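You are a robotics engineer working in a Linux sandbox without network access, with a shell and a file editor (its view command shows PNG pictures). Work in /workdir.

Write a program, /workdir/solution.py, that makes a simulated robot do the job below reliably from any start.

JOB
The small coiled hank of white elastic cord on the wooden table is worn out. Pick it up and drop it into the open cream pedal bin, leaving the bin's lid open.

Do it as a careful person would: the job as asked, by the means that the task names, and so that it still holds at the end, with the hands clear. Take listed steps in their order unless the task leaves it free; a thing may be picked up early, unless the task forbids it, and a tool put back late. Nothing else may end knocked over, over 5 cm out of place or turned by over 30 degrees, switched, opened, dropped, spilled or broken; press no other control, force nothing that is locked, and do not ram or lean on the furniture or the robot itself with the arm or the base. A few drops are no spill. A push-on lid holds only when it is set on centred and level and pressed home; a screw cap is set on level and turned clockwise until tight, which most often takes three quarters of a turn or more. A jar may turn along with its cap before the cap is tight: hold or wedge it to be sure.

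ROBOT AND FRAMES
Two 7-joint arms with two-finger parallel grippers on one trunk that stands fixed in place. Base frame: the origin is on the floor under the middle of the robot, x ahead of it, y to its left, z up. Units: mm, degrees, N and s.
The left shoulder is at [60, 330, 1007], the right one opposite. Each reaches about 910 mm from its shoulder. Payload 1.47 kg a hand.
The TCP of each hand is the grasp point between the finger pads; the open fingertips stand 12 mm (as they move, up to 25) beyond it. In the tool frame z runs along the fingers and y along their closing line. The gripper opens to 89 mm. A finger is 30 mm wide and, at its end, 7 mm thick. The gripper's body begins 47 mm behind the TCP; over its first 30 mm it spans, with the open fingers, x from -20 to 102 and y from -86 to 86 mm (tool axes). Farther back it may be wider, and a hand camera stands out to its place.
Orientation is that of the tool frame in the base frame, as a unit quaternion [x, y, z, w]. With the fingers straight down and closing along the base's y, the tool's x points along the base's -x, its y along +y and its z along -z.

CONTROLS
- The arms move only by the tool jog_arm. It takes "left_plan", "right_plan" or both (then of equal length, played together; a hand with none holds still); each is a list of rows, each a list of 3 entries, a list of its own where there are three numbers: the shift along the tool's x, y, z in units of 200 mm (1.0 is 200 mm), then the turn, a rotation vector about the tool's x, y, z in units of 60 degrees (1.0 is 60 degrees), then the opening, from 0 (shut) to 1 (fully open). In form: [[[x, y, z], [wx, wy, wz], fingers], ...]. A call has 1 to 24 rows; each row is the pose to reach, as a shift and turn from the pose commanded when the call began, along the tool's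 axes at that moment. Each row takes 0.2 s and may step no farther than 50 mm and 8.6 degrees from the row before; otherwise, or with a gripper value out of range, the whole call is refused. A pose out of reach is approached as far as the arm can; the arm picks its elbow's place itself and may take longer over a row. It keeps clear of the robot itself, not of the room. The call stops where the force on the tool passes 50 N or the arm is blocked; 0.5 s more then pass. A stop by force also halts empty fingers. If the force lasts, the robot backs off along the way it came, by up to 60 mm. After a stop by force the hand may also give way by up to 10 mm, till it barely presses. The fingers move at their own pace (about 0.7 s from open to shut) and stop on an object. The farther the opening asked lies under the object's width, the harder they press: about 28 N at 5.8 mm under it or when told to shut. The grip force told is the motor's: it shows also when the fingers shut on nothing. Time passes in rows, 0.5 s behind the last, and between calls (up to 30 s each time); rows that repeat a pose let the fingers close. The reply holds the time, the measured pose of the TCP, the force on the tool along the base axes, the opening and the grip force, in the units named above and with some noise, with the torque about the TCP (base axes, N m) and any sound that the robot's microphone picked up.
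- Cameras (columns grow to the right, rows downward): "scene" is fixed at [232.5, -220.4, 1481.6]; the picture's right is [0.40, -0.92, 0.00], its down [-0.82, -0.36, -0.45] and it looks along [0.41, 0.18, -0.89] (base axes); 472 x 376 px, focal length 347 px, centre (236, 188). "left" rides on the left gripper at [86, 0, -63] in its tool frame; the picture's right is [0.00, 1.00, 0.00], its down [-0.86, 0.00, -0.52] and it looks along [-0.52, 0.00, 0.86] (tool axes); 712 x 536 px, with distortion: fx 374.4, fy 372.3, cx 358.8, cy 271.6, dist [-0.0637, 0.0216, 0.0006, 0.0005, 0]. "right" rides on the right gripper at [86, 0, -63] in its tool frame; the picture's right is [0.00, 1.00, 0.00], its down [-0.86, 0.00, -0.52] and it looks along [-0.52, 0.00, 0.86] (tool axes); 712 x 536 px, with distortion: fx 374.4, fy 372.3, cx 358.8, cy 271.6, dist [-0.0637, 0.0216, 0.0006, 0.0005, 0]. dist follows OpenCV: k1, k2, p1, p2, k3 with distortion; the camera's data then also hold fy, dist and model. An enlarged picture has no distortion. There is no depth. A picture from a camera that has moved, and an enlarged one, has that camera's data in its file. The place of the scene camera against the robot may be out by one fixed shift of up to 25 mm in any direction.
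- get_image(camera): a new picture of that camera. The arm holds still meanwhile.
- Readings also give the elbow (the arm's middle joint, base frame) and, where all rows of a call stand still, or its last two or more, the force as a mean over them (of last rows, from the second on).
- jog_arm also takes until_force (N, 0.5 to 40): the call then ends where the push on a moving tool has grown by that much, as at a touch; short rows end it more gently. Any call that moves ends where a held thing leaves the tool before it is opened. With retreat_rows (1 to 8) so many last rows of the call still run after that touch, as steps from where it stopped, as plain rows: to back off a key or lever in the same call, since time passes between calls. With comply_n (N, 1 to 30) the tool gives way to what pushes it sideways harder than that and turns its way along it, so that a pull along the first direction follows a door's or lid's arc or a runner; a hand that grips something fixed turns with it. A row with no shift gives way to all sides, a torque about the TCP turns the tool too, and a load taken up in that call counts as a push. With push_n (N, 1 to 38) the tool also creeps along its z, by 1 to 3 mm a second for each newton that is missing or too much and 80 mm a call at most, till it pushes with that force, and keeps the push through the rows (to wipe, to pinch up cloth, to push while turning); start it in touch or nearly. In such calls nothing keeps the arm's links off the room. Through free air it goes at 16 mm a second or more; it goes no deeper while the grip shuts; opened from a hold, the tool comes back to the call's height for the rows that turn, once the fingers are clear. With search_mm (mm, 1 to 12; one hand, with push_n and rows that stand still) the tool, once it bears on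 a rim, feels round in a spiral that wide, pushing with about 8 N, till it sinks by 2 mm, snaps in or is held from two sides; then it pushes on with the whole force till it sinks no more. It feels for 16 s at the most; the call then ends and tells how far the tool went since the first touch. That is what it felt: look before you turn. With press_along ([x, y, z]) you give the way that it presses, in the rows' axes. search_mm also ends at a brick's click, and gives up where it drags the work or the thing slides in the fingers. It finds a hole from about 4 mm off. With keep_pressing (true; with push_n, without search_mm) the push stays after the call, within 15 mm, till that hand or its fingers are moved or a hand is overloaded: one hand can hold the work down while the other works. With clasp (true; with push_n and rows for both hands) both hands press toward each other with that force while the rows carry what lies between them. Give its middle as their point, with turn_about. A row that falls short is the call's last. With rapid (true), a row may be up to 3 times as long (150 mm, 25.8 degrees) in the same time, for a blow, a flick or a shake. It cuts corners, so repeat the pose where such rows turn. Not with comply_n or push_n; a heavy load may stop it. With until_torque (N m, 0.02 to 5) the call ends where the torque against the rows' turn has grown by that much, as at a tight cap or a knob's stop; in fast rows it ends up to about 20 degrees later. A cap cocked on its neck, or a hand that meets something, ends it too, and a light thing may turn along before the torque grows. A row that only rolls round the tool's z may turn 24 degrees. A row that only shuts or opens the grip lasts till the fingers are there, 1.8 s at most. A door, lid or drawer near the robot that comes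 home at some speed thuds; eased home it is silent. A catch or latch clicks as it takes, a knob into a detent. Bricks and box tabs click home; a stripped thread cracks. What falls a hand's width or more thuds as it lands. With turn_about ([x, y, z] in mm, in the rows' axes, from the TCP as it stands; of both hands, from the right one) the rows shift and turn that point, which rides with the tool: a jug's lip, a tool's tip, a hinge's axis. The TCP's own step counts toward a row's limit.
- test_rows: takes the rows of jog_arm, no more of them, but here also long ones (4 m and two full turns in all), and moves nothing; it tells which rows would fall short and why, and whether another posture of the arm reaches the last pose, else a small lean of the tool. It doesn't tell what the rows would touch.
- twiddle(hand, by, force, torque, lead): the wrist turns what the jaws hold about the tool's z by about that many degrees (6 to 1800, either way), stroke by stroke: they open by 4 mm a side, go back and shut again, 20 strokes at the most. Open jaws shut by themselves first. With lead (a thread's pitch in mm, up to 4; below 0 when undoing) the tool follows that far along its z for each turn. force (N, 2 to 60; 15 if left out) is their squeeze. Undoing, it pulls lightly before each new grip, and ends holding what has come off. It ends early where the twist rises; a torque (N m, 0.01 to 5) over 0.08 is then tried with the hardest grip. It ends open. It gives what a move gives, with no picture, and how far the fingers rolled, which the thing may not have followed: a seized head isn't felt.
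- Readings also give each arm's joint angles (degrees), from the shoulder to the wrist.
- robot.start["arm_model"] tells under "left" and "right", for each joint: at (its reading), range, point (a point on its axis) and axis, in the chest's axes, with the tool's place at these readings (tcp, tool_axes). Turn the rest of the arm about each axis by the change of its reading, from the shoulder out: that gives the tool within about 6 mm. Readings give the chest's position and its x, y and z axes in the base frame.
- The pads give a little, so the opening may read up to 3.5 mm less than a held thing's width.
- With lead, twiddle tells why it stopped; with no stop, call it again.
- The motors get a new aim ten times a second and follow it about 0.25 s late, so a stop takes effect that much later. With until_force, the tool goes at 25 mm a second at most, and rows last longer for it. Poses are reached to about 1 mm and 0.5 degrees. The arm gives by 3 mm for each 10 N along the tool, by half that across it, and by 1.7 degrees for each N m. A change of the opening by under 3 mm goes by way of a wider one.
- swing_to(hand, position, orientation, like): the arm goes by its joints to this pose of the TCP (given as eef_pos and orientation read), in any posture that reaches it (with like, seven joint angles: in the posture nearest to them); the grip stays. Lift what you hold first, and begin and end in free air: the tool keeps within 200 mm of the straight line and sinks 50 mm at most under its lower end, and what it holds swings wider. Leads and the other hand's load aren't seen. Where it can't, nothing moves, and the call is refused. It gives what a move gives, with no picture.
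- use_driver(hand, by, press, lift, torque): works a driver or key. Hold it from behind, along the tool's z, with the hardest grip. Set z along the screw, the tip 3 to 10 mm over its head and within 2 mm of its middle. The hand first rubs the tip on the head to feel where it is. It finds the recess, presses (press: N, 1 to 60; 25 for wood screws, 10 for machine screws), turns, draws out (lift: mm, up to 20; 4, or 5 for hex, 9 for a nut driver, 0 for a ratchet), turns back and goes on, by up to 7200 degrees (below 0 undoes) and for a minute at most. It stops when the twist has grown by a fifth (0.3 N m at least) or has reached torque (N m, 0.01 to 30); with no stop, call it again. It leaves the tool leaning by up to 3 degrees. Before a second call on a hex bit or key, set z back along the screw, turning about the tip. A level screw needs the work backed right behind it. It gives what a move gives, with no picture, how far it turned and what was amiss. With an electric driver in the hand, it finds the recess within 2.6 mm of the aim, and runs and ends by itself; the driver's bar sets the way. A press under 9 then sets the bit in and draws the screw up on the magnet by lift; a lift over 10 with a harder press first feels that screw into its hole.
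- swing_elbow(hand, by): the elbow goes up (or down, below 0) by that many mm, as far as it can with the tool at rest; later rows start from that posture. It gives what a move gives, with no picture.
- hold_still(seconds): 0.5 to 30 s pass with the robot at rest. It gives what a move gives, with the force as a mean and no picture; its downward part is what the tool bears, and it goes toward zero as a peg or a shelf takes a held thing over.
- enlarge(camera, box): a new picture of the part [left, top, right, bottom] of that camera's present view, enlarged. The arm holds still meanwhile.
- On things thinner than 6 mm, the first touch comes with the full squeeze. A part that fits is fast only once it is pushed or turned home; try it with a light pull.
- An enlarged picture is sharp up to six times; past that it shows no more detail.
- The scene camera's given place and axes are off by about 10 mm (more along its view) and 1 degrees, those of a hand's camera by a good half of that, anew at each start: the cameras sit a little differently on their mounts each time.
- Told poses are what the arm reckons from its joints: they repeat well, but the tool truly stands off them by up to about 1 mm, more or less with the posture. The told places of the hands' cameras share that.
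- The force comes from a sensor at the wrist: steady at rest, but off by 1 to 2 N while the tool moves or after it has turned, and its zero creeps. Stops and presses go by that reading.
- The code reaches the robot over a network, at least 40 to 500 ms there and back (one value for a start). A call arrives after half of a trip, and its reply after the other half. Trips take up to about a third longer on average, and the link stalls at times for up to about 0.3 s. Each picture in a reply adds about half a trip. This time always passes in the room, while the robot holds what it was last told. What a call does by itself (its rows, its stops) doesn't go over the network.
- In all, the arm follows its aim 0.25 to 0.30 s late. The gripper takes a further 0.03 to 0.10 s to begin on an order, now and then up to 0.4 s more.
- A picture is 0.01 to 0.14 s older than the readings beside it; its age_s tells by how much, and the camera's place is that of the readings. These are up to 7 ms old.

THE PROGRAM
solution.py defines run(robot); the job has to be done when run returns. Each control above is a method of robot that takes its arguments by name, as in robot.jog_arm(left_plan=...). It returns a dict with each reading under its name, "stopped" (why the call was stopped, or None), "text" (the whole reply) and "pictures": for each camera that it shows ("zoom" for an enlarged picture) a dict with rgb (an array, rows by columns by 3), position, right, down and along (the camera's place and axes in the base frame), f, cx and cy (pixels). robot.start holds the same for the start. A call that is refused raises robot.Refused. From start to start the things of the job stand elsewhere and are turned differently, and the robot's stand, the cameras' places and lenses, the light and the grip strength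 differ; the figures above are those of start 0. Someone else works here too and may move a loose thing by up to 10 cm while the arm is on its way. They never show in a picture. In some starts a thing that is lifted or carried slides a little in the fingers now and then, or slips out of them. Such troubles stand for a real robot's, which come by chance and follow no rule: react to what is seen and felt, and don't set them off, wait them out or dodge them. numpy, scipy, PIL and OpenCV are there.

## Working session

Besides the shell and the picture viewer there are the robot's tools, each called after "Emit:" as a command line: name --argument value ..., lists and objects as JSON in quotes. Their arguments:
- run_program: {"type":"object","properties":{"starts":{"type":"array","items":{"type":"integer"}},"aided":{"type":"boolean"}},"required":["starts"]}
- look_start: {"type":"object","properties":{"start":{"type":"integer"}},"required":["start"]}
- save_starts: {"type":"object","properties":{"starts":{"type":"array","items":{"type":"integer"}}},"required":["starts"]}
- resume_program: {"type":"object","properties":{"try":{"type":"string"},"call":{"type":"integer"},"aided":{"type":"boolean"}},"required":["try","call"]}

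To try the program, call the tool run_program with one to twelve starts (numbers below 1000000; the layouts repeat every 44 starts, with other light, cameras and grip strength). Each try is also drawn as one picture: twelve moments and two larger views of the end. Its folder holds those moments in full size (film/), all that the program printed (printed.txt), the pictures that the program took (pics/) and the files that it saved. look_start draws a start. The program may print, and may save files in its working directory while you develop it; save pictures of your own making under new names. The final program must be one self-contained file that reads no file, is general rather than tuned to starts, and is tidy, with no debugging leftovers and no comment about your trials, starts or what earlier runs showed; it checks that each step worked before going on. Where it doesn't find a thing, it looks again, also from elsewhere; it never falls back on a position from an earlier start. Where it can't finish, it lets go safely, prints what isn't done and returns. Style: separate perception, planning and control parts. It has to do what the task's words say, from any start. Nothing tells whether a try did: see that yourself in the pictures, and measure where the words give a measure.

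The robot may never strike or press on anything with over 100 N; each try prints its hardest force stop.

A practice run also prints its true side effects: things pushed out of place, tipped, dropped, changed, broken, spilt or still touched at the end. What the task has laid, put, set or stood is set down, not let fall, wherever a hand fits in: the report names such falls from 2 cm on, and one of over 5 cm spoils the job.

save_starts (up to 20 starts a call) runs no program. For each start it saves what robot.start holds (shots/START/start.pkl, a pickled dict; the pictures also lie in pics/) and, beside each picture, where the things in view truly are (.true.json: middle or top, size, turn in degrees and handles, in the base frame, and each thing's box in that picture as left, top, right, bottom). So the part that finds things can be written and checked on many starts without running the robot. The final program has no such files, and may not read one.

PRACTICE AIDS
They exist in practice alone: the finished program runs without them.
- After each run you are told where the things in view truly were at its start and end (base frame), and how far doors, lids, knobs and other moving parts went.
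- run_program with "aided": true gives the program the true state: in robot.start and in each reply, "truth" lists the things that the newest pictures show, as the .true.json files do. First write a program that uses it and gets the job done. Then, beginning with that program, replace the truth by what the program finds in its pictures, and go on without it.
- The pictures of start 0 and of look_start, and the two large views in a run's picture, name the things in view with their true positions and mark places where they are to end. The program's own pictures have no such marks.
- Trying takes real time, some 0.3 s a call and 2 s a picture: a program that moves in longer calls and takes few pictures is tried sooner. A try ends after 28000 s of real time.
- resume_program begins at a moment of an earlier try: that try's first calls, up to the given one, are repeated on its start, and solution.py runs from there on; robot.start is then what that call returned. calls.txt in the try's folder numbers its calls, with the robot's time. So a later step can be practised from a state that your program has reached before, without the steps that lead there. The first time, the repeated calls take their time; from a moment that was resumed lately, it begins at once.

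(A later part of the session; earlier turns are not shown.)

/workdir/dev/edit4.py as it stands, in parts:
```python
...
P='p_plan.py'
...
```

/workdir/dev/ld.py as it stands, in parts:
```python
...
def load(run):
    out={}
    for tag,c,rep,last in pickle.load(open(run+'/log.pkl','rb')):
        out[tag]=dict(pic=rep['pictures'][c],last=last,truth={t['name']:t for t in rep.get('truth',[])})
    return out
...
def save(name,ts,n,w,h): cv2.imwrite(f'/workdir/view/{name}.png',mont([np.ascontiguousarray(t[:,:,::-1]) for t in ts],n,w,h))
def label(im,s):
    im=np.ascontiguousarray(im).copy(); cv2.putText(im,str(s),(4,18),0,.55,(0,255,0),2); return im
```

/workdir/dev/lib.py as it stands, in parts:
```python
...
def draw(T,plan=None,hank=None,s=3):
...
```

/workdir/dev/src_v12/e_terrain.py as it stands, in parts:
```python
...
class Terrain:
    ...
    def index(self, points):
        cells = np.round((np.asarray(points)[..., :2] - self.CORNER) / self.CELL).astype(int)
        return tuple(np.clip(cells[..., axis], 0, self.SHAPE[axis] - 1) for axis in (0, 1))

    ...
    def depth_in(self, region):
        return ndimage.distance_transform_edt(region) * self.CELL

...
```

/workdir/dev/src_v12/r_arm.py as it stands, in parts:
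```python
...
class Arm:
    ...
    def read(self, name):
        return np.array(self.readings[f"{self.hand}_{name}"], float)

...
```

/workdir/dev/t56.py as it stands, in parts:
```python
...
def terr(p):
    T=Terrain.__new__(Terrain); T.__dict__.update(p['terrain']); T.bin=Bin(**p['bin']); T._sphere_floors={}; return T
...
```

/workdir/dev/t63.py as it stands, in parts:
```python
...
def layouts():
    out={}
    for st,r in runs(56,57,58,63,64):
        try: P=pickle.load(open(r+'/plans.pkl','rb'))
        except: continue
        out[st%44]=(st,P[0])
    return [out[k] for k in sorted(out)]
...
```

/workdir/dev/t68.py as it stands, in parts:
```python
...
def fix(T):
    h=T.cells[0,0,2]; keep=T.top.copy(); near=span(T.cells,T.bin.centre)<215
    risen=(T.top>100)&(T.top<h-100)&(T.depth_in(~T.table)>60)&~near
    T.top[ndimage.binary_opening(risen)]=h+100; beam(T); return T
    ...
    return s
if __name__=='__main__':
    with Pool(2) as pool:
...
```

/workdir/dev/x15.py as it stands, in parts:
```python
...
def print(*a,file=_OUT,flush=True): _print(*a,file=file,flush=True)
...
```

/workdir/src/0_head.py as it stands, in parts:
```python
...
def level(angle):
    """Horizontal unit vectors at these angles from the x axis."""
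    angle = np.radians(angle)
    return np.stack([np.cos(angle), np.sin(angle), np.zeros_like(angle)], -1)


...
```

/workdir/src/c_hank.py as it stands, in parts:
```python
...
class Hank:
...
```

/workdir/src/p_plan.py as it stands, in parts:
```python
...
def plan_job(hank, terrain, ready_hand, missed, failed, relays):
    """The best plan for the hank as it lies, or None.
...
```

```bash
cd /workdir && sed -n 100,150p runs/073_start180/trace.txt | cut -c1-260; echo; sed -n 95,112p runs/073_start190/trace.txt | cut -c1-260;  sed -n 158,200p runs/073_start190/trace.txt | cut -c1-260
```

```text
    #53 t103.3 jog_arm left n3 [765.6, 82.8, 779.8] ask 34.6 gap 34.7 gf 0.0 F [-0.1, 0.1, -0.2] el [ 328.  223. 1079.] q [22 66 -5 48  0 57 27]  
    #54 t104.8 jog_arm left n3 [765.5, 83.1, 778.7] ask 34.6 gap 34.7 gf 0.0 F [0.1, 0.1, -0.1] el [ 329.  223. 1078.] q [22 66 -5 48  0 57 27]  
    #55 t106.4 jog_arm left n3 [765.5, 83.0, 778.8] ask 34.6 gap 34.7 gf 0.0 F [-0.1, -0.1, 0.1] el [ 329.  223. 1078.] q [22 66 -5 48  0 57 27]  
    #56 t108.0 jog_arm left n3 [765.5, 83.1, 778.8] ask 34.6 gap 34.7 gf 0.1 F [-0.1, 0.1, 0.0] el [ 329.  223. 1078.] q [22 66 -5 48  0 57 27]  
    #57 t109.5 jog_arm left n3 [765.7, 82.9, 777.9] ask 34.6 gap 34.7 gf 0.0 F [-0.4, 0.3, 0.4] el [ 329.  223. 1078.] q [22 66 -5 48  0 57 27]  
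    #58 t111.1 jog_arm left n3 [765.7, 82.9, 777.9] ask 34.6 gap 34.7 gf 0.0 F [-0.2, 0.1, 0.4] el [ 329.  223. 1078.] q [22 66 -5 48  0 57 27]  
    #59 t112.7 jog_arm left n3 [765.8, 82.8, 777.8] ask 34.6 gap 34.7 gf 0.0 F [0.3, 0.2, 2.1] el [ 329.  223. 1078.] q [22 66 -5 48  0 57 27]  
    #60 t114.3 jog_arm left n3 [765.8, 82.8, 777.8] ask 34.6 gap 34.7 gf 0.2 F [1.0, -0.2, 2.7] el [ 329.  223. 1078.] q [22 66 -5 48  0 57 27]  
    #61 t116.0 jog_arm left n3 [765.4, 83.0, 777.9] ask 34.6 gap 34.7 gf 0.1 F [0.5, -0.1, 1.1] el [ 329.  223. 1078.] q [22 66 -5 48  0 57 27]  
    #62 t117.7 jog_arm left n3 [765.5, 83.0, 777.9] ask 34.6 gap 34.7 gf 0.1 F [0.1, -0.1, 0.2] el [ 329.  223. 1078.] q [22 66 -5 48  0 57 27]  
    #63 t119.5 jog_arm left n3 [765.6, 83.1, 778.3] ask 27.1 gap 27.1 gf 0.2 F [0.5, 0.3, 1.0] el [ 329.  223. 1078.] q [22 66 -5 48  0 57 27]  
    #64 t121.2 jog_arm left n3 [765.5, 83.3, 778.4] ask 23.1 gap 24.8 gf 3.9 F [-0.2, 0.4, 0.5] el [ 328.  223. 1079.] q [22 66 -5 48  0 57 27]  
    #65 t122.8 jog_arm left n3 [765.5, 83.0, 778.2] ask 26.1 gap 26.5 gf 0.2 F [0.1, 0.0, 0.5] el [ 328.  223. 1078.] q [22 66 -5 48  0 57 27]  
    #66 t124.8 jog_arm left n3 [765.4, 83.0, 778.3] ask 22.1 gap 24.8 gf 7.9 F [-0.1, -0.6, 0.0] el [ 328.  223. 1079.] q [22 66 -5 48  0 57 27]  
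  pinch(left, Pose([769.3  83.8 754.8] 6 10), 24.6) -> True
    #67 t126.0 jog_arm left n1 [764.1, 83.9, 822.4] ask 22.1 gap 24.8 gf 0.0 F [-0.1, -0.3, -1.7] el [ 324.  225. 1096.] q [22 62 -5 47  0 62 27]  
  follow(left, [Pose([769.3  83.8 799.8] 6 10)]) -> True
    #68 t127.5 jog_arm left n2 [765.3, 82.8, 824.8] ask 22.1 gap 24.8 gf 9.1 F [-0.3, -0.2, 0.4] el [ 324.  225. 1096.] q [22 62 -5 47  0 62 27]  
  holds(left) -> True
pick_up -> True
hand_over(left, right, Plan(left>right cost 1.61 n 11 Pose([762.4  81.  799.2] 6 10)..Pose([702.7  85.6 848.3] 66 -30)) TRAY Pose([712.6 108.4 868.1] 66 90 r-90) END Pose([ 506.  -180.   493.1] 66 90 r-90)) ...
    #69 t130.5 jog_arm left n10 [707.4, 95.5, 869.3] ask 22.1 gap 24.4 gf 8.4 F [-0.3, -0.9, -0.6] el [ 337.  282. 1104.] q [ 9 61  2 43 27 84 72]  
  follow(left, [10: ..Pose([702.7  85.6 848.3] 66 -30)]) -> True
  holds(left) -> True
  #70 t132.4 jog_arm right n3 [329.6, -599.9, 1100.5] ask 88.9 gap 88.8 gf 0.0 F [0.3, 0.5, 0.5] el [  28. -302. 1302.] q [-43 -18  -2 114   0  85   0]  
    #71 t135.4 swing_to right n0 [603.9, -215.7, 1082.2] ask 0.0 gap 88.8 gf 0.2 F [1.7, 0.7, -1.8] el [ 128. -344. 1296.] q [-23   3  15 114  71  69  88] stopped (left hand): the held thing left the tool; the commanded pose  ['heard: thud, thud']
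  swing(right, Pose([ 651.6  -28.6 1075. ] 66 90 r-90)) -> False
  #72 t137.4 jog_arm right n3 [602.6, -213.8, 1082.4] ask 55.0 gap 54.7 gf 0.1 F [0.4, 0.3, 0.6] el [ 127. -344. 1297.] q [-23   3  15 114  70  69  89]  ['heard: thud, thud']
    #73 t140.5 swing_to right n0 [329.9, -599.8, 1100.9] ask 0.0 gap 54.7 gf 0.1 F [-0.1, 0.5, 0.9] el [  28. -302. 1302.] q [-43 -18  -2 114   0  85   0]  
  swing(right, Pose([ 330. -600. 1075.] -45 0)) -> True
    #74 t144.5 jog_arm left n11 [758.2, 79.8, 825.5] ask 22.1 gap 22.1 gf 0.1 F [-0.2, -0.3, -0.2] el [ 319.  223. 1107.] q [23 60 -5 51 -1 60 28]  
  follow(left, [11: ..Pose([762.4  81.  799.2] 6 10)]) -> True
      #75 t146.0 jog_arm left n2 [758.2, 79.9, 825.4] ask 22.1 gap 22.1 gf 0.1 F [-0.3, -0.2, -0.1] el [ 319.  223. 1107.] q [23 60 -5 51 -1 60 28]  
    holds(left) -> False
      #76 t148.0 jog_arm left n3 [758.2, 79.9, 825.3] ask 55.0 gap 54.7 gf 0.1 F [-0.3, -0.5, 0.2] el [ 319.  223. 1107.] q [23 60 -5 51 -1 60 28]  
    let_go(left) -> None
      #77 t149.1 jog_arm left n1 [758.2, 79.9, 825.3] ask 55.0 gap 54.7 gf 0.0 F [-0.2, -0.5, 0.1] el [ 319.  223. 1107.] q [23 60 -5 51 -1 60 28]  
    follow(left, [Pose([762.4  81.  799.2] 6 10)]) -> True
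  set_down(left) -> None
hand_over -> False
look_for_hank() ...
  survey(left, [762.4  81.  750.2]) ...
    plan_travel(left, Pose([762.4  81.  799.2] 6 10), Pose([ 715.2   97.8 1075. ] -20 30)) -> [8: ..Pose([ 715.2   97.8 1075. ] -20 30)]
      #78 t151.7 jog_arm left n8 [701.9, 99.5, 1095.2] ask 55.0 gap 54.7 gf 0.1 F [0.2, -0.4, -0.4] el [ 194.  284. 1269.] q [18 18  2 84 -2 48  2]  
    follow(left, [8: ..Pose([ 715.2   97.8 1075. ] -20 30)]) -> True
      #79 t153.1 swing_to left n0 [713.1, 129.8, 1097.6] ask 0.0 gap 54.7 gf 0.1 F [0.3, 0.0, 0.1] el [ 197.  291. 1268.] q [15 18  2 83  0 48 -3]  
    swing(left, Pose([ 725.2  126.  1075. ] -20 30)) -> True
    #80 t155.3 hold_still left n0 [712.9, 129.4, 1097.5] ask 0.0 gap 54.7 gf 0.1 F [0.3, 0.0, 0.0] el [ 197.  291. 1268.] q [15 18  2 83  0 48 -3]  
    #81 get_image {'camera': 'left'} T[ela [752.0, 103.0, 3.0] -112.0] T[ped [508.0, -185.0, 172.0] -131.0]
      #82 t157.6 jog_arm left n2 [693.6, 74.4, 1097.4] ask 55.0 gap 54.7 gf 0.1 F [0.2, 0.2, 0.2] el [ 194.  279. 1268.] q [20 19  3 83 -3 48  4]  
    follow(left, [Pose([ 705.2   69.5 1075. ] -20 30)]) -> True

    #52 t77.3 jog_arm left n3 [728.5, 21.1, 776.4] ask 35.3 gap 34.7 gf 0.0 F [-0.1, 0.2, 0.0] el [ 329.  226. 1081.] q [ 20  65   6  49   3  59 -51]  
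    #53 t78.5 jog_arm left n3 [728.3, 21.0, 775.5] ask 35.3 gap 34.7 gf 0.1 F [0.0, 0.2, 0.3] el [ 329.  226. 1081.] q [ 20  66   6  49   3  59 -51]  
    #54 t79.8 jog_arm left n3 [728.3, 21.0, 775.5] ask 35.3 gap 34.7 gf 0.0 F [-0.1, 0.2, 0.2] el [ 329.  226. 1081.] q [ 20  66   6  49   3  59 -51]  
    #55 t81.0 jog_arm left n3 [728.4, 21.0, 775.5] ask 35.3 gap 35.3 gf 0.8 F [0.2, 0.2, 2.1] el [ 329.  226. 1081.] q [ 20  66   6  49   3  59 -51]  
    #56 t82.3 jog_arm left n3 [728.4, 21.0, 775.5] ask 35.3 gap 35.3 gf 0.4 F [0.6, -0.3, 2.3] el [ 329.  226. 1081.] q [ 20  66   6  49   3  59 -51]  
    #57 t83.5 jog_arm left n3 [728.2, 21.0, 775.5] ask 35.3 gap 34.7 gf 0.2 F [-0.1, -0.2, 0.9] el [ 329.  226. 1081.] q [ 20  66   6  49   3  59 -51]  
    #58 t84.8 jog_arm left n3 [728.4, 21.0, 775.5] ask 35.3 gap 34.7 gf 0.0 F [-0.2, 0.1, 0.3] el [ 329.  226. 1081.] q [ 20  66   6  49   3  59 -51]  
    #59 t86.2 jog_arm left n3 [728.5, 21.0, 776.0] ask 27.8 gap 26.7 gf 0.0 F [0.4, -0.1, 1.1] el [ 329.  226. 1081.] q [ 20  66   6  49   3  59 -51]  
    #60 t87.7 jog_arm left n3 [728.4, 21.1, 776.1] ask 23.8 gap 25.7 gf 3.9 F [0.3, 0.1, 0.6] el [ 329.  226. 1081.] q [ 20  66   6  49   3  59 -51]  
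    #61 t88.9 jog_arm left n3 [728.2, 21.0, 775.9] ask 26.9 gap 26.4 gf 0.0 F [0.2, -0.1, 0.1] el [ 329.  226. 1081.] q [ 20  66   6  49   3  59 -51]  
    #62 t90.1 jog_arm left n3 [728.3, 21.0, 776.0] ask 22.9 gap 25.7 gf 7.6 F [0.2, 0.0, 0.0] el [ 329.  226. 1081.] q [ 20  66   6  49   3  59 -51]  
  pinch(left, Pose([729.5  16.8 752.6] -72 10), 25.3) -> True
    #63 t91.3 jog_arm left n1 [729.3, 20.7, 827.9] ask 22.9 gap 22.3 gf 0.0 F [0.2, 0.0, -0.1] el [ 323.  228. 1101.] q [ 20  62   6  48   2  64 -50] stopped in row 1 (left hand): the held thing left the tool; the comman 
  follow(left, [Pose([729.5  16.8 797.6] -72 10)]) -> False
  #64 t93.0 jog_arm left n3 [729.1, 20.7, 827.4] ask 55.0 gap 55.2 gf 0.1 F [0.3, 0.1, 0.1] el [ 323.  228. 1101.] q [ 20  62   6  48   2  64 -50]  
    #65 t94.0 jog_arm left n1 [728.6, 21.1, 822.5] ask 55.0 gap 55.2 gf 0.0 F [0.0, -0.2, 0.0] el [ 324.  228. 1097.] q [ 20  62   6  47   2  64 -50]  
  follow(left, [Pose([729.5  16.8 797.6] -72 10)]) -> True
pick_up -> False
    #90 t138.9 jog_arm left n3 [739.2, 23.3, 776.6] ask 35.1 gap 35.3 gf 0.1 F [-0.3, -0.5, 0.9] el [ 337.  243. 1072.] q [ 15  68  14  47   1  58 -59]  
    #91 t140.1 jog_arm left n3 [739.2, 23.4, 776.6] ask 35.1 gap 35.3 gf 0.0 F [-0.2, 0.0, 0.2] el [ 337.  243. 1071.] q [ 15  68  14  47   1  58 -59]  
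    #92 t141.6 jog_arm left n3 [739.6, 23.3, 777.0] ask 27.6 gap 27.3 gf 0.1 F [-0.1, -0.1, 0.1] el [ 338.  243. 1071.] q [ 15  68  14  46   1  59 -58]  
    #93 t142.8 jog_arm left n3 [739.6, 23.4, 777.1] ask 23.6 gap 24.8 gf 4.0 F [0.0, 0.0, 0.3] el [ 338.  243. 1071.] q [ 15  68  14  46   1  59 -58]  
    #94 t144.1 jog_arm left n3 [739.5, 23.4, 777.0] ask 26.7 gap 26.7 gf 0.1 F [-0.1, 0.0, -0.1] el [ 338.  243. 1071.] q [ 15  68  14  46   1  59 -58]  
    #95 t145.3 jog_arm left n3 [739.5, 23.4, 777.1] ask 22.7 gap 25.1 gf 5.5 F [0.1, -0.2, 0.1] el [ 338.  243. 1071.] q [ 15  68  14  46   1  59 -58]  
    #96 t147.1 jog_arm left n3 [739.5, 23.3, 777.1] ask 26.3 gap 25.7 gf 0.0 F [0.0, -0.2, 0.0] el [ 337.  243. 1071.] q [ 15  68  14  47   1  59 -58]  
    #97 t148.4 jog_arm left n3 [739.5, 23.4, 777.1] ask 22.3 gap 25.1 gf 7.5 F [0.0, -0.2, 0.2] el [ 337.  243. 1071.] q [ 15  68  14  47   1  59 -58]  
  pinch(left, Pose([740.4  16.7 753.7] -78 15), 25.1) -> True
    #98 t150.0 jog_arm left n1 [738.6, 23.5, 820.8] ask 22.3 gap 25.1 gf 7.4 F [0.1, 0.2, 0.1] el [ 333.  245. 1090.] q [ 15  64  14  46   1  62 -58]  
  follow(left, [Pose([740.4  16.7 798.7] -78 15)]) -> True
  holds(left) -> True
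pick_up -> True
hand_over(left, right, Plan(left>right cost 1.30 n 27 Pose([737.8  27.4 793. ] -78 15)..Pose([723.6 109.1 839.9] 72 -30)) TRAY Pose([729.6 129.6 862.4] 72 90 r90) END Pose([ 582.  -196.   487.4] 66 90 r90)) ...
    #99 t156.3 jog_arm left n24 [723.7, 107.3, 815.7] ask 22.3 gap 25.1 gf 8.0 F [0.1, 0.1, -0.3] el [ 341.  265. 1081.] q [14 66 -5 41 25 79 72]  
    #100 t157.5 jog_arm left n2 [727.1, 116.6, 852.0] ask 22.3 gap 21.7 gf 0.0 F [0.4, 2.0, 0.9] el [ 345.  284. 1079.] q [10 66 -2 36 28 84 74] stopped in row 2 (left hand): the held thing left the tool; the comman ['heard: thud']
  follow(left, [26: ..Pose([723.6 109.1 839.9] 72 -30)]) -> False
    #101 t162.9 jog_arm left n24 [737.0, 88.9, 815.8] ask 22.3 gap 21.7 gf 0.0 F [0.2, -0.1, 0.0] el [ 329.  250. 1107.] q [ 15  60   8  51  -4  66 -40]  ['heard: thud']
    #102 t164.2 jog_arm left n3 [735.0, 30.7, 815.8] ask 22.3 gap 21.7 gf 0.0 F [0.4, -0.1, 0.5] el [ 332.  253. 1101.] q [ 13  62  16  52  -1  60 -58]  
  follow(left, [27: ..Pose([737.8  27.4 793. ] -78 15)]) -> True
      #103 t165.2 jog_arm left n2 [734.4, 31.0, 815.3] ask 22.3 gap 21.7 gf 0.1 F [0.2, 0.1, 0.0] el [ 332.  253. 1101.] q [ 13  62  16  52  -1  60 -58]  
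    holds(left) -> False
      #104 t166.8 jog_arm left n3 [734.4, 31.0, 815.3] ask 55.0 gap 54.9 gf 0.1 F [0.2, 0.0, -0.2] el [ 332.  253. 1101.] q [ 13  62  16  52  -1  60 -58]  
    let_go(left) -> None
      #105 t167.7 jog_arm left n1 [734.4, 31.0, 815.3] ask 55.0 gap 54.9 gf 0.1 F [0.3, 0.0, 0.1] el [ 332.  253. 1101.] q [ 13  62  16  52  -1  60 -58]  
    follow(left, [Pose([737.8  27.4 793. ] -78 15)]) -> True
  set_down(left) -> None
hand_over -> False
look_for_hank() ...
  survey(left, [737.8  27.4 748.3]) ...
    plan_travel(left, Pose([737.8  27.4 793. ] -78 15), Pose([ 692.2   47.8 1075. ] -24 30)) -> [9: ..Pose([ 692.2   47.8 1075. ] -24 30)]
      #106 t170.3 jog_arm left n9 [679.2, 50.6, 1095.0] ask 55.0 gap 54.9 gf 0.1 F [0.3, 0.1, 0.3] el [ 189.  277. 1270.] q [21 18  4 85 -1 48  1]  
    follow(left, [9: ..Pose([ 692.2   47.8 1075. ] -24 30)]) -> True
      #107 t171.3 swing_to left n0 [693.2, 80.0, 1097.0] ask 0.0 gap 54.9 gf 0.0 F [0.5, 0.1, 0.1] el [ 193.  283. 1269.] q [18 18  4 84  1 48 -3]  
    swing(left, Pose([ 704.4   75.2 1075. ] -24 30)) -> True
    #108 t173.2 hold_still left n0 [693.0, 79.9, 1097.0] ask 0.0 gap 54.9 gf 0.1 F [0.0, 0.1, -0.2] el [ 193.  283. 1269.] q [18 18  4 84  0 48 -3]  
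    #109 get_image {'camera': 'left'} T[ela [359.0, -158.0, 3.0] 73.0] T[ped [581.0, -199.0, 172.0] -85.0]
      #110 t175.3 jog_arm left n2 [668.1, 25.7, 1096.3] ask 55.0 gap 54.9 gf 0.0 F [0.3, 0.1, 0.2] el [ 186.  271. 1270.] q [24 18  4 85 -4 47  5]  
    follow(left, [Pose([ 679.9   20.4 1075. ] -24 30)]) -> True
    #111 t177.2 hold_still left n0 [668.1, 25.7, 1096.2] ask 0.0 gap 54.9 gf 0.0 F [0.3, 0.1, 0.1] el [ 186.  271. 1270.] q [24 18  4 85 -4 47  5]  
    #112 get_image {'camera': 'left'} T[ela [359.0, -158.0, 3.0] 73.0] T[ped [581.0, -199.0, 172.0] -85.0]
  survey -> [, arr(239735, 3)]
  find_hank([737.8  27.4 748.3], 400) -> None
```

View /workdir/runs/073_start180/film.png

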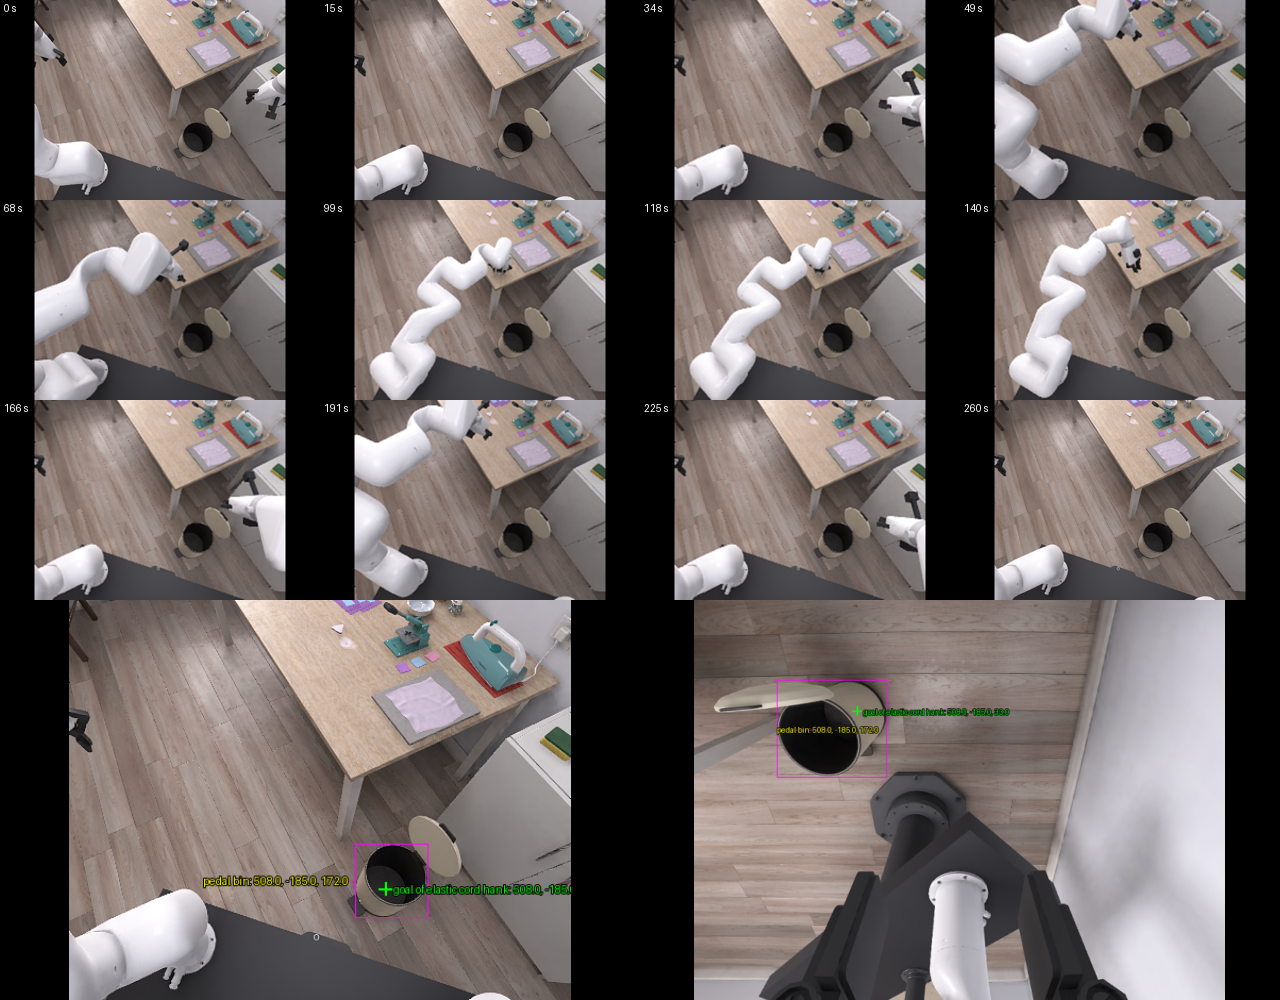

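```bash
cd /workdir/dev && cat > slips2.py <<'E'
import re,glob,numpy as np
rows=[]
for f in sorted(glob.glob('/workdir/runs/0[3-9]*/trace.txt')):
    L=open(f).read().split('\n')
    for i,l in enumerate(L):
        if 'held thing left' in l:
            m=re.search(r'(jog_arm|swing_to) (\w+) n(\d+) \[([-\d.]+), ([-\d.]+), ([-\d.]+)\] ask ([\d.]+) gap ([\d.]+)',l)
            if not m or m[1]!='jog_arm': continue
            p=np.array([float(m[k]) for k in(4,5,6)]); nxt=None
            for k in L[i+1:i+60]:
                q=re.search(r'T\[ela \[([-\d.]+), ([-\d.]+), ([-\d.]+)\]',k) or re.search(r'-> Hank\(\[ *([-\d.]+) +([-\d.]+) +([-\d.]+)',k)
                if q: nxt=np.array([float(q[j]) for j in(1,2,3)]); break
                if 'held thing left' in k: break
            row=re.search(r'row (\d+)',l)
            if 760<p[2]<900: rows.append((p[2]-775,None if nxt is None else np.linalg.norm((nxt-p)[:2]),None if nxt is None else nxt[2],f[14:-10],int(m[3]),row and int(row[1])))
print(len(rows))
for lo,hi in((0,15),(15,35),(35,60),(60,125)):
    R=[r for r in rows if lo<=r[0]<hi]
    for name,S in(('lift',[r for r in R if r[4]<=2]),('carry',[r for r in R if r[4]>2])):
        print(lo,hi,name,len(S),'unknown',sum(r[1] is None for r in S),'floor',sum(r[2] is not None and r[2]<700 for r in S),sorted(int(r[1]) for r in S if r[1] is not None and r[2]>700))
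E
python slips2.py
```

```text
312
0 15 lift 12 unknown 6 floor 0 [1, 1, 3, 4, 4, 6]
0 15 carry 30 unknown 6 floor 0 [0, 0, 0, 2, 3, 4, 4, 4, 5, 6, 6, 7, 7, 8, 8, 8, 9, 9, 9, 16, 21, 129, 131, 150]
15 35 lift 60 unknown 2 floor 0 [1, 1, 1, 1, 1, 1, 1, 1, 1, 1, 1, 2, 2, 2, 2, 2, 3, 3, 3, 3, 3, 3, 3, 3, 3, 4, 4, 4, 4, 4, 4, 5, 7, 8, 8, 10, 10, 10, 11, 23, 24, 26, 27, 31, 36, 36, 41, 47, 51, 51, 56, 60, 62, 72, 78, 110, 113, 119]
15 35 carry 57 unknown 6 floor 0 [5, 6, 13, 14, 17, 17, 19, 19, 25, 25, 27, 28, 32, 33, 34, 36, 36, 36, 37, 40, 42, 42, 42, 43, 44, 44, 44, 46, 47, 48, 51, 51, 52, 56, 58, 64, 70, 70, 72, 73, 74, 76, 81, 96, 100, 102, 107, 111, 116, 116, 132]
35 60 lift 42 unknown 4 floor 0 [0, 1, 2, 2, 2, 3, 3, 4, 4, 5, 5, 5, 7, 8, 9, 9, 12, 15, 15, 20, 20, 21, 21, 26, 29, 32, 39, 40, 41, 42, 42, 48, 49, 54, 62, 62, 75, 75]
35 60 carry 72 unknown 14 floor 1 [0, 3, 7, 11, 14, 16, 18, 18, 19, 19, 20, 21, 22, 23, 23, 29, 29, 30, 30, 31, 32, 33, 37, 37, 37, 38, 39, 39, 39, 40, 42, 42, 44, 44, 50, 51, 61, 65, 67, 71, 72, 73, 74, 80, 80, 82, 88, 91, 96, 98, 106, 110, 128, 145, 165, 165, 190]
60 125 lift 8 unknown 0 floor 1 [4, 8, 22, 32, 33, 51, 122]
60 125 carry 30 unknown 5 floor 1 [3, 19, 26, 34, 38, 45, 46, 50, 53, 63, 66, 85, 95, 98, 104, 120, 122, 129, 130, 147, 148, 157, 239, 245]
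```

```bash
cd /workdir/dev && cat t63.py | head -30; cat > t79.py <<'E'
from t68 import *
def one(a):
    st,p=a; T=fix(terr(p)); h=Hank(**p['hank']); P=plan_job(h,T,p['args'][0],[],[],0)
    m=T.depth_in(T.table); H=P.handover; b=H.approach[2].heading
    im=draw(T,P,s=3)
    return f'{st%44:2d} hank m{m[T.index(h.centre)]:.0f} site b{b:.0f} '+' '.join(f'{m[T.index(H.giving.tip+d*level(b))]:.0f}' for d in(0,50,100,150)),label(im[120:330,90:330],st%44)
if __name__=='__main__':
    with Pool(2) as pool: R=pool.map(one,layouts(),1)
    print('\n'.join(r[0] for r in R)); save('t79',[r[1] for r in R],8,240,210)
E
python t79.py
```

```text
from t57 import *
def layouts():
    out={}
    for st,r in runs(56,57,58,63,64):
        try: P=pickle.load(open(r+'/plans.pkl','rb'))
        except: continue
        out[st%44]=(st,P[0])
    return [out[k] for k in sorted(out)]
def beam(T): T.top[(T.cells[...,0]<=140)&(np.abs(T.cells[...,1])<=460)]=740
if __name__=='__main__':
  H=np.arange(-180,180,6.); Z=np.arange(865,480,-25.)
  for st,p in layouts():
    T=terr(p); beam(T); c=T.bin.centre; s=f'{st%44:2d} bin {c[:2].round()} lid {T.bin.lid_side}'
    for h in ('right','left'):
        best={}
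        for off in [0*UP,*(45*level(np.arange(0,360,60.)))]:
          for roll in (90,-90):
            tips=(c+off)*(1,1,0)+Z[:,None,None]*UP+20*level(H); P=Pose(tips,H+0*Z[:,None],90.,roll)
            free=np.logical_and.accumulate(level_and_free(h,P,T),0)&level_and_free(h,replace(P,roll=roll*1.5),T)&level_and_free(h,replace(P,roll=roll*1.9),T)
            low=np.where(free,Z[:,None],999).min(0); inward=-SIDES[h]*wrap(H-bearing(SHOULDERS[h],level_wrist(h,P)[0]))>0
            for k,m in (('in',inward),('out',~inward)):
                best[k]=np.minimum(best.get(k,999),np.where(m,low,999))
        s+=f' | {h[0]} '+' '.join(f"{k} {v.min():.0f} ({(v<570).sum()*6}deg {H[v<570].mean() if (v<570).any() else 0:.0f})" for k,v in best.items())
    print(s)
 0 hank m57 site b78 71 42 14 0
 1 hank m290 site b90 230 230 226 212
 2 hank m28 site b78 163 134 106 78
 3 hank m260 site b78 177 219 256 264
 4 hank m100 site b66 57 42 28 22
 5 hank m127 site b66 139 127 106 85
 6 hank m71 site b78 120 92 64 36
 7 hank m64 site b72 14 10 0 0
 8 hank m42 site b78 120 92 71 42
 9 hank m78 site b66 85 71 57 36
10 hank m36 site b72 41 22 0 0
11 hank m70 site b24 90 140 180 150
12 hank m42 site b78 113 85 57 28
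13 hank m120 site b12 14 50 85 113
14 hank m57 site b72 99 78 57 36
15 hank m170 site b12 180 230 272 221
16 hank m149 site b72 85 64 36 22
17 hank m106 site b72 92 71 42 28
18 hank m71 site b72 92 71 50 28
19 hank m80 site b60 70 100 120 150
20 hank m28 site b78 99 71 42 14
21 hank m200 site b84 190 200 200 210
22 hank m71 site b78 113 85 57 28
23 hank m190 site b72 200 220 221 235
24 hank m57 site b72 92 78 50 28
25 hank m191 site b78 113 85 57 28
26 hank m220 site b72 220 240 241 250
27 hank m149 site b72 149 127 99 85
28 hank m156 site b60 85 78 64 50
29 hank m92 site b72 78 57 36 14
```

View /workdir/view/t79.png

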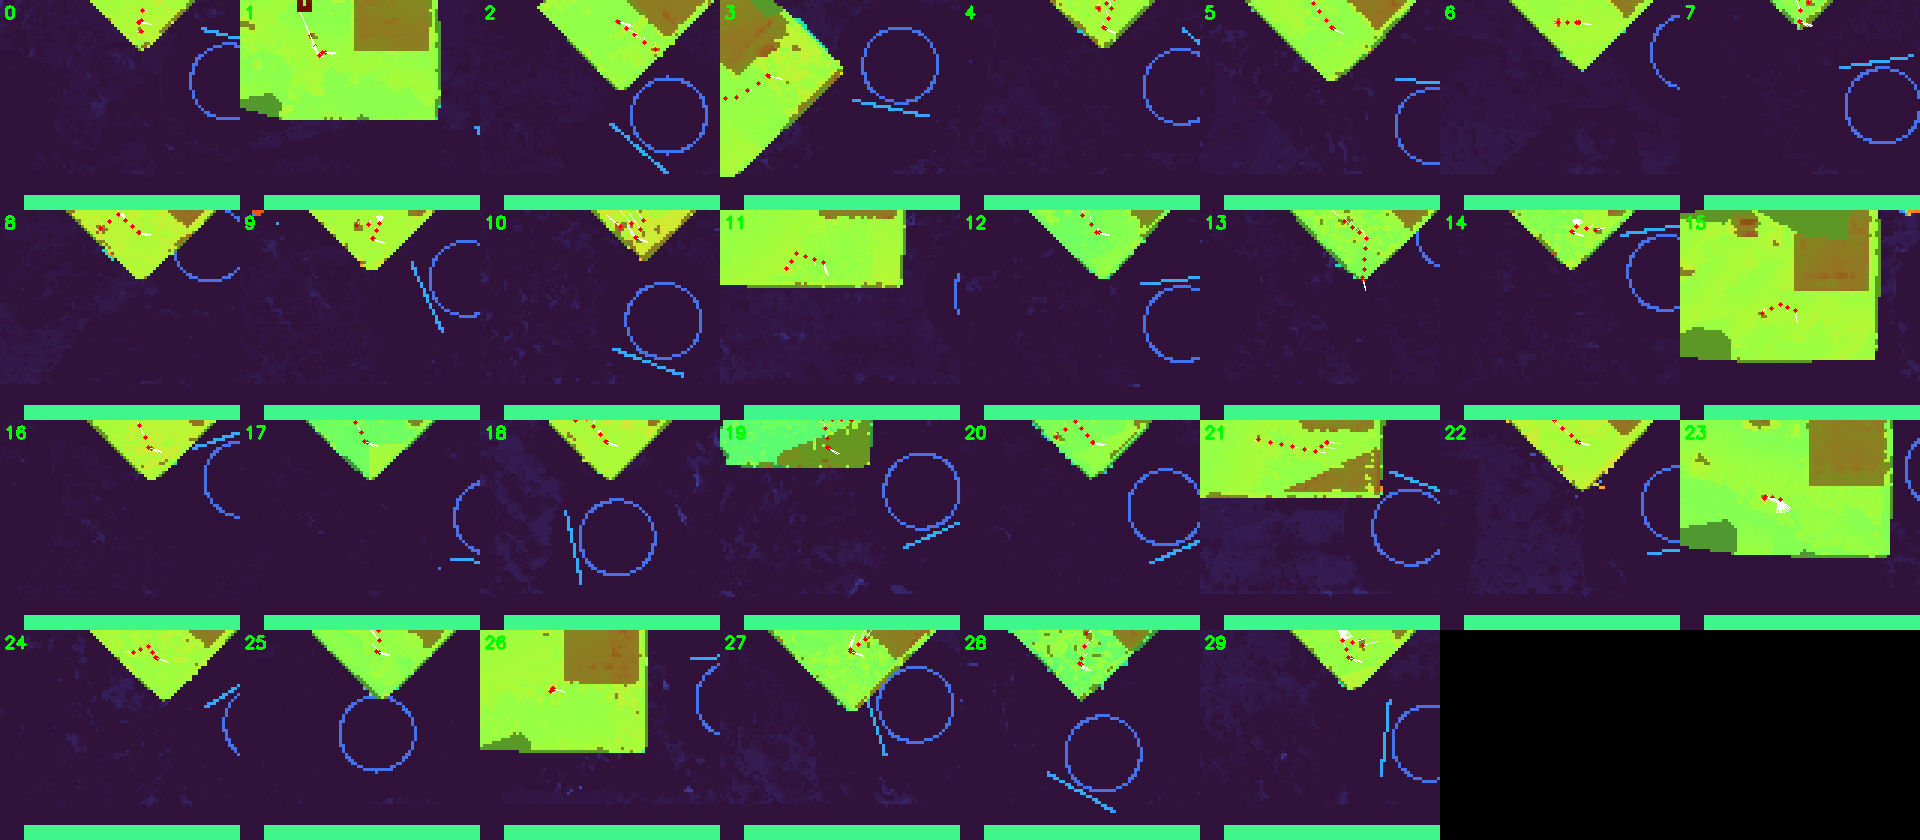

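```bash
cd /workdir && grep -rh "held thing left" runs/0[0-3]*/printed.txt runs/073_start180/calls.txt 2>/dev/null | cut -c1-400 | sort | uniq -c | sort -rn | head -3; python - <<'E'
import pickle
L=pickle.load(open('/workdir/runs/073_start180/log.pkl','rb'))
print([e[4]['text'] for e in L if len(e)==5 and e[0]==81][0])
E
grep -n "^7[0-2]\|^ *7[0-2]" runs/073_start180/calls.txt | head
```

```text
      1 t32.5 left want [ 521. -216.  660.] -50 5 got [ 525.1 -219.3  711.5] -49.7 5.5 gap 0.0 gf 22.6 F [1.6, -0.2, 3.2] q [40.3, 69.2, 18.4, 54.5, -20.9, 53.6, 8.5] el [272.1, 129.1, 1064.1] stop stopped in row 6 (left hand): the held thing left the tool; the commanded pose is now the measured one pics []
      1 t28.1 left want [751.9  76.8 817.8] -20 10 got [751.5  76.1 818. ] -20.5 9.9 gap 0.0 gf 22.4 F [0.0, -0.2, 0.0] q [12.1, 58.6, 15.4, 56.6, -15.7, 56.6, 6.3] el [327.1, 258.0, 1117.1] stop stopped in row 2 (left hand): the held thing left the tool; the commanded pose is now the measured one pics []
      1 t22.5 right want [ 531. -401.  850.] -9 0 got [492.5 -78.6 853.6] 23.0 2.4 gap 0.0 gf 18.4 F [0.4, -2.7, -0.4] q [19.4, 12.9, 11.3, 121.7, -4.2, 43.3, 10.4] el [165.8, -282.1, 1281.0] stop stopped in row 11 (right hand): the held thing left the tool; the commanded pose is now the measured one pics []
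time_s: 155.3
left_eef_pos: [712.9, 129.4, 1097.5]
left_orientation: [0.952, -0.164, 0.255, 0.041]
left_force: [0.3, 0.0, 0.0]
left_mean force: [0.33, 0.07, 0.02]
left_torque: [-0.01, 0.03, -0.02]
left_finger_gap: 54.7
left_grip_force: 0.1
left_joint angles: [14.9, 18.5, 2.3, 83.4, 0.4, 48.0, -2.8]
left_elbow: [197.0, 291.1, 1267.9]
right_eef_pos: [329.8, -599.9, 1100.8]
right_orientation: [0.924, -0.383, 0.0, -0.001]
right_force: [0.1, 0.1, 0.6]
right_mean force: [0.08, 0.12, 0.57]
right_torque: [-0.02, 0.02, -0.01]
right_finger_gap: 54.7
right_grip_force: 0.1
right_joint angles: [-43.1, -18.3, -1.6, 113.5, -0.4, 84.8, 0.5]
right_elbow: [28.0, -301.9, 1301.9]
chest position: [0.2, -0.1, 1006.9]
chest axes: [[1.0, 0.0, 0.0], [0.0, 1.0, 0.0], [0.0, 0.0, 1.0]]
70:70 132.4 s jog_arm
71:71 135.4 s swing_to
72:72 137.4 s jog_arm
```

```bash
cd /workdir && python - <<'E'
import re,glob
n=0;moved=[];hm=0
for f in sorted(glob.glob('runs/*/trace.txt')):
    s=open(f).read(); P=set(re.findall(r'T\[ped (\[[^\]]*\])',s))
    if P:
        n+=1
        if len(P)>1: moved.append((f,P))
print(n,moved)
E
grep -h -A3 "bin_is_in_place() \.\.\." runs/07[23]*/trace.txt | grep -E "bin_mouths" | cut -c1-160; grep -h "bin_is_in_place ->" runs/0[56]*/trace.txt | sort | uniq -c
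```

```text
37 [('runs/054_start21/trace.txt', {'[433.0, -171.0, 172.0]', '[573.0, -218.0, 474.0]'}), ('runs/071_start184/trace.txt', {'[682.0, -163.0, 172.0]', '[816.0, -100.0, 474.0]'}), ('runs/073_start183/trace.txt', {'[580.0, -95.0, 474.0]', '[438.0, -137.0, 172.0]'}), ('runs/073_start190/trace.txt', {'[728.0, -185.0, 474.0]', '[581.0, -199.0, 172.0]'}), ('runs/073_start236/trace.txt', {'[744.0, -201.0, 474.0]', '[606.0, -255.0, 172.0]'})]
    bin_mouths([ 530. -212.  345.], 150, 0.5) -> []
    bin_mouths([ 510. -360.  345.], 150, 0.5) -> [[ 526. -348.  345.]]
    bin_mouths([ 530. -408.  345.], 150, 0.5) -> [[ 498. -420.  345.]]
    bin_mouths([ 530. -408.  345.], 150, 0.5) -> [[ 498. -420.  345.]]
    bin_mouths([ 458. -292.  345.], 150, 0.5) -> [[ 462. -272.  345.]]
    bin_mouths([ 342. -428.  345.], 150, 0.5) -> [[ 346. -408.  345.]]
    bin_mouths([ 442. -132.  345.], 150, 0.5) -> []
    bin_mouths([418. -76. 345.], 150, 0.5) -> [[434. -76. 345.]]
    bin_mouths([ 722. -300.  345.], 150, 0.5) -> [[ 738. -316.  345.]]
    bin_mouths([ 530. -408.  345.], 150, 0.5) -> [[ 498. -420.  345.]]
    bin_mouths([406.  84. 345.], 150, 0.5) -> [[426.  76. 345.]]
    bin_mouths([ 518. -260.  345.], 150, 0.5) -> [[ 506. -248.  345.]]
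    bin_mouths([ 634. -324.  345.], 150, 0.5) -> [[ 606. -320.  345.]]
    bin_mouths([446. 104. 345.], 150, 0.5) -> [[446. 116. 345.]]
    bin_mouths([ 606. -248.  345.], 150, 0.5) -> []
```

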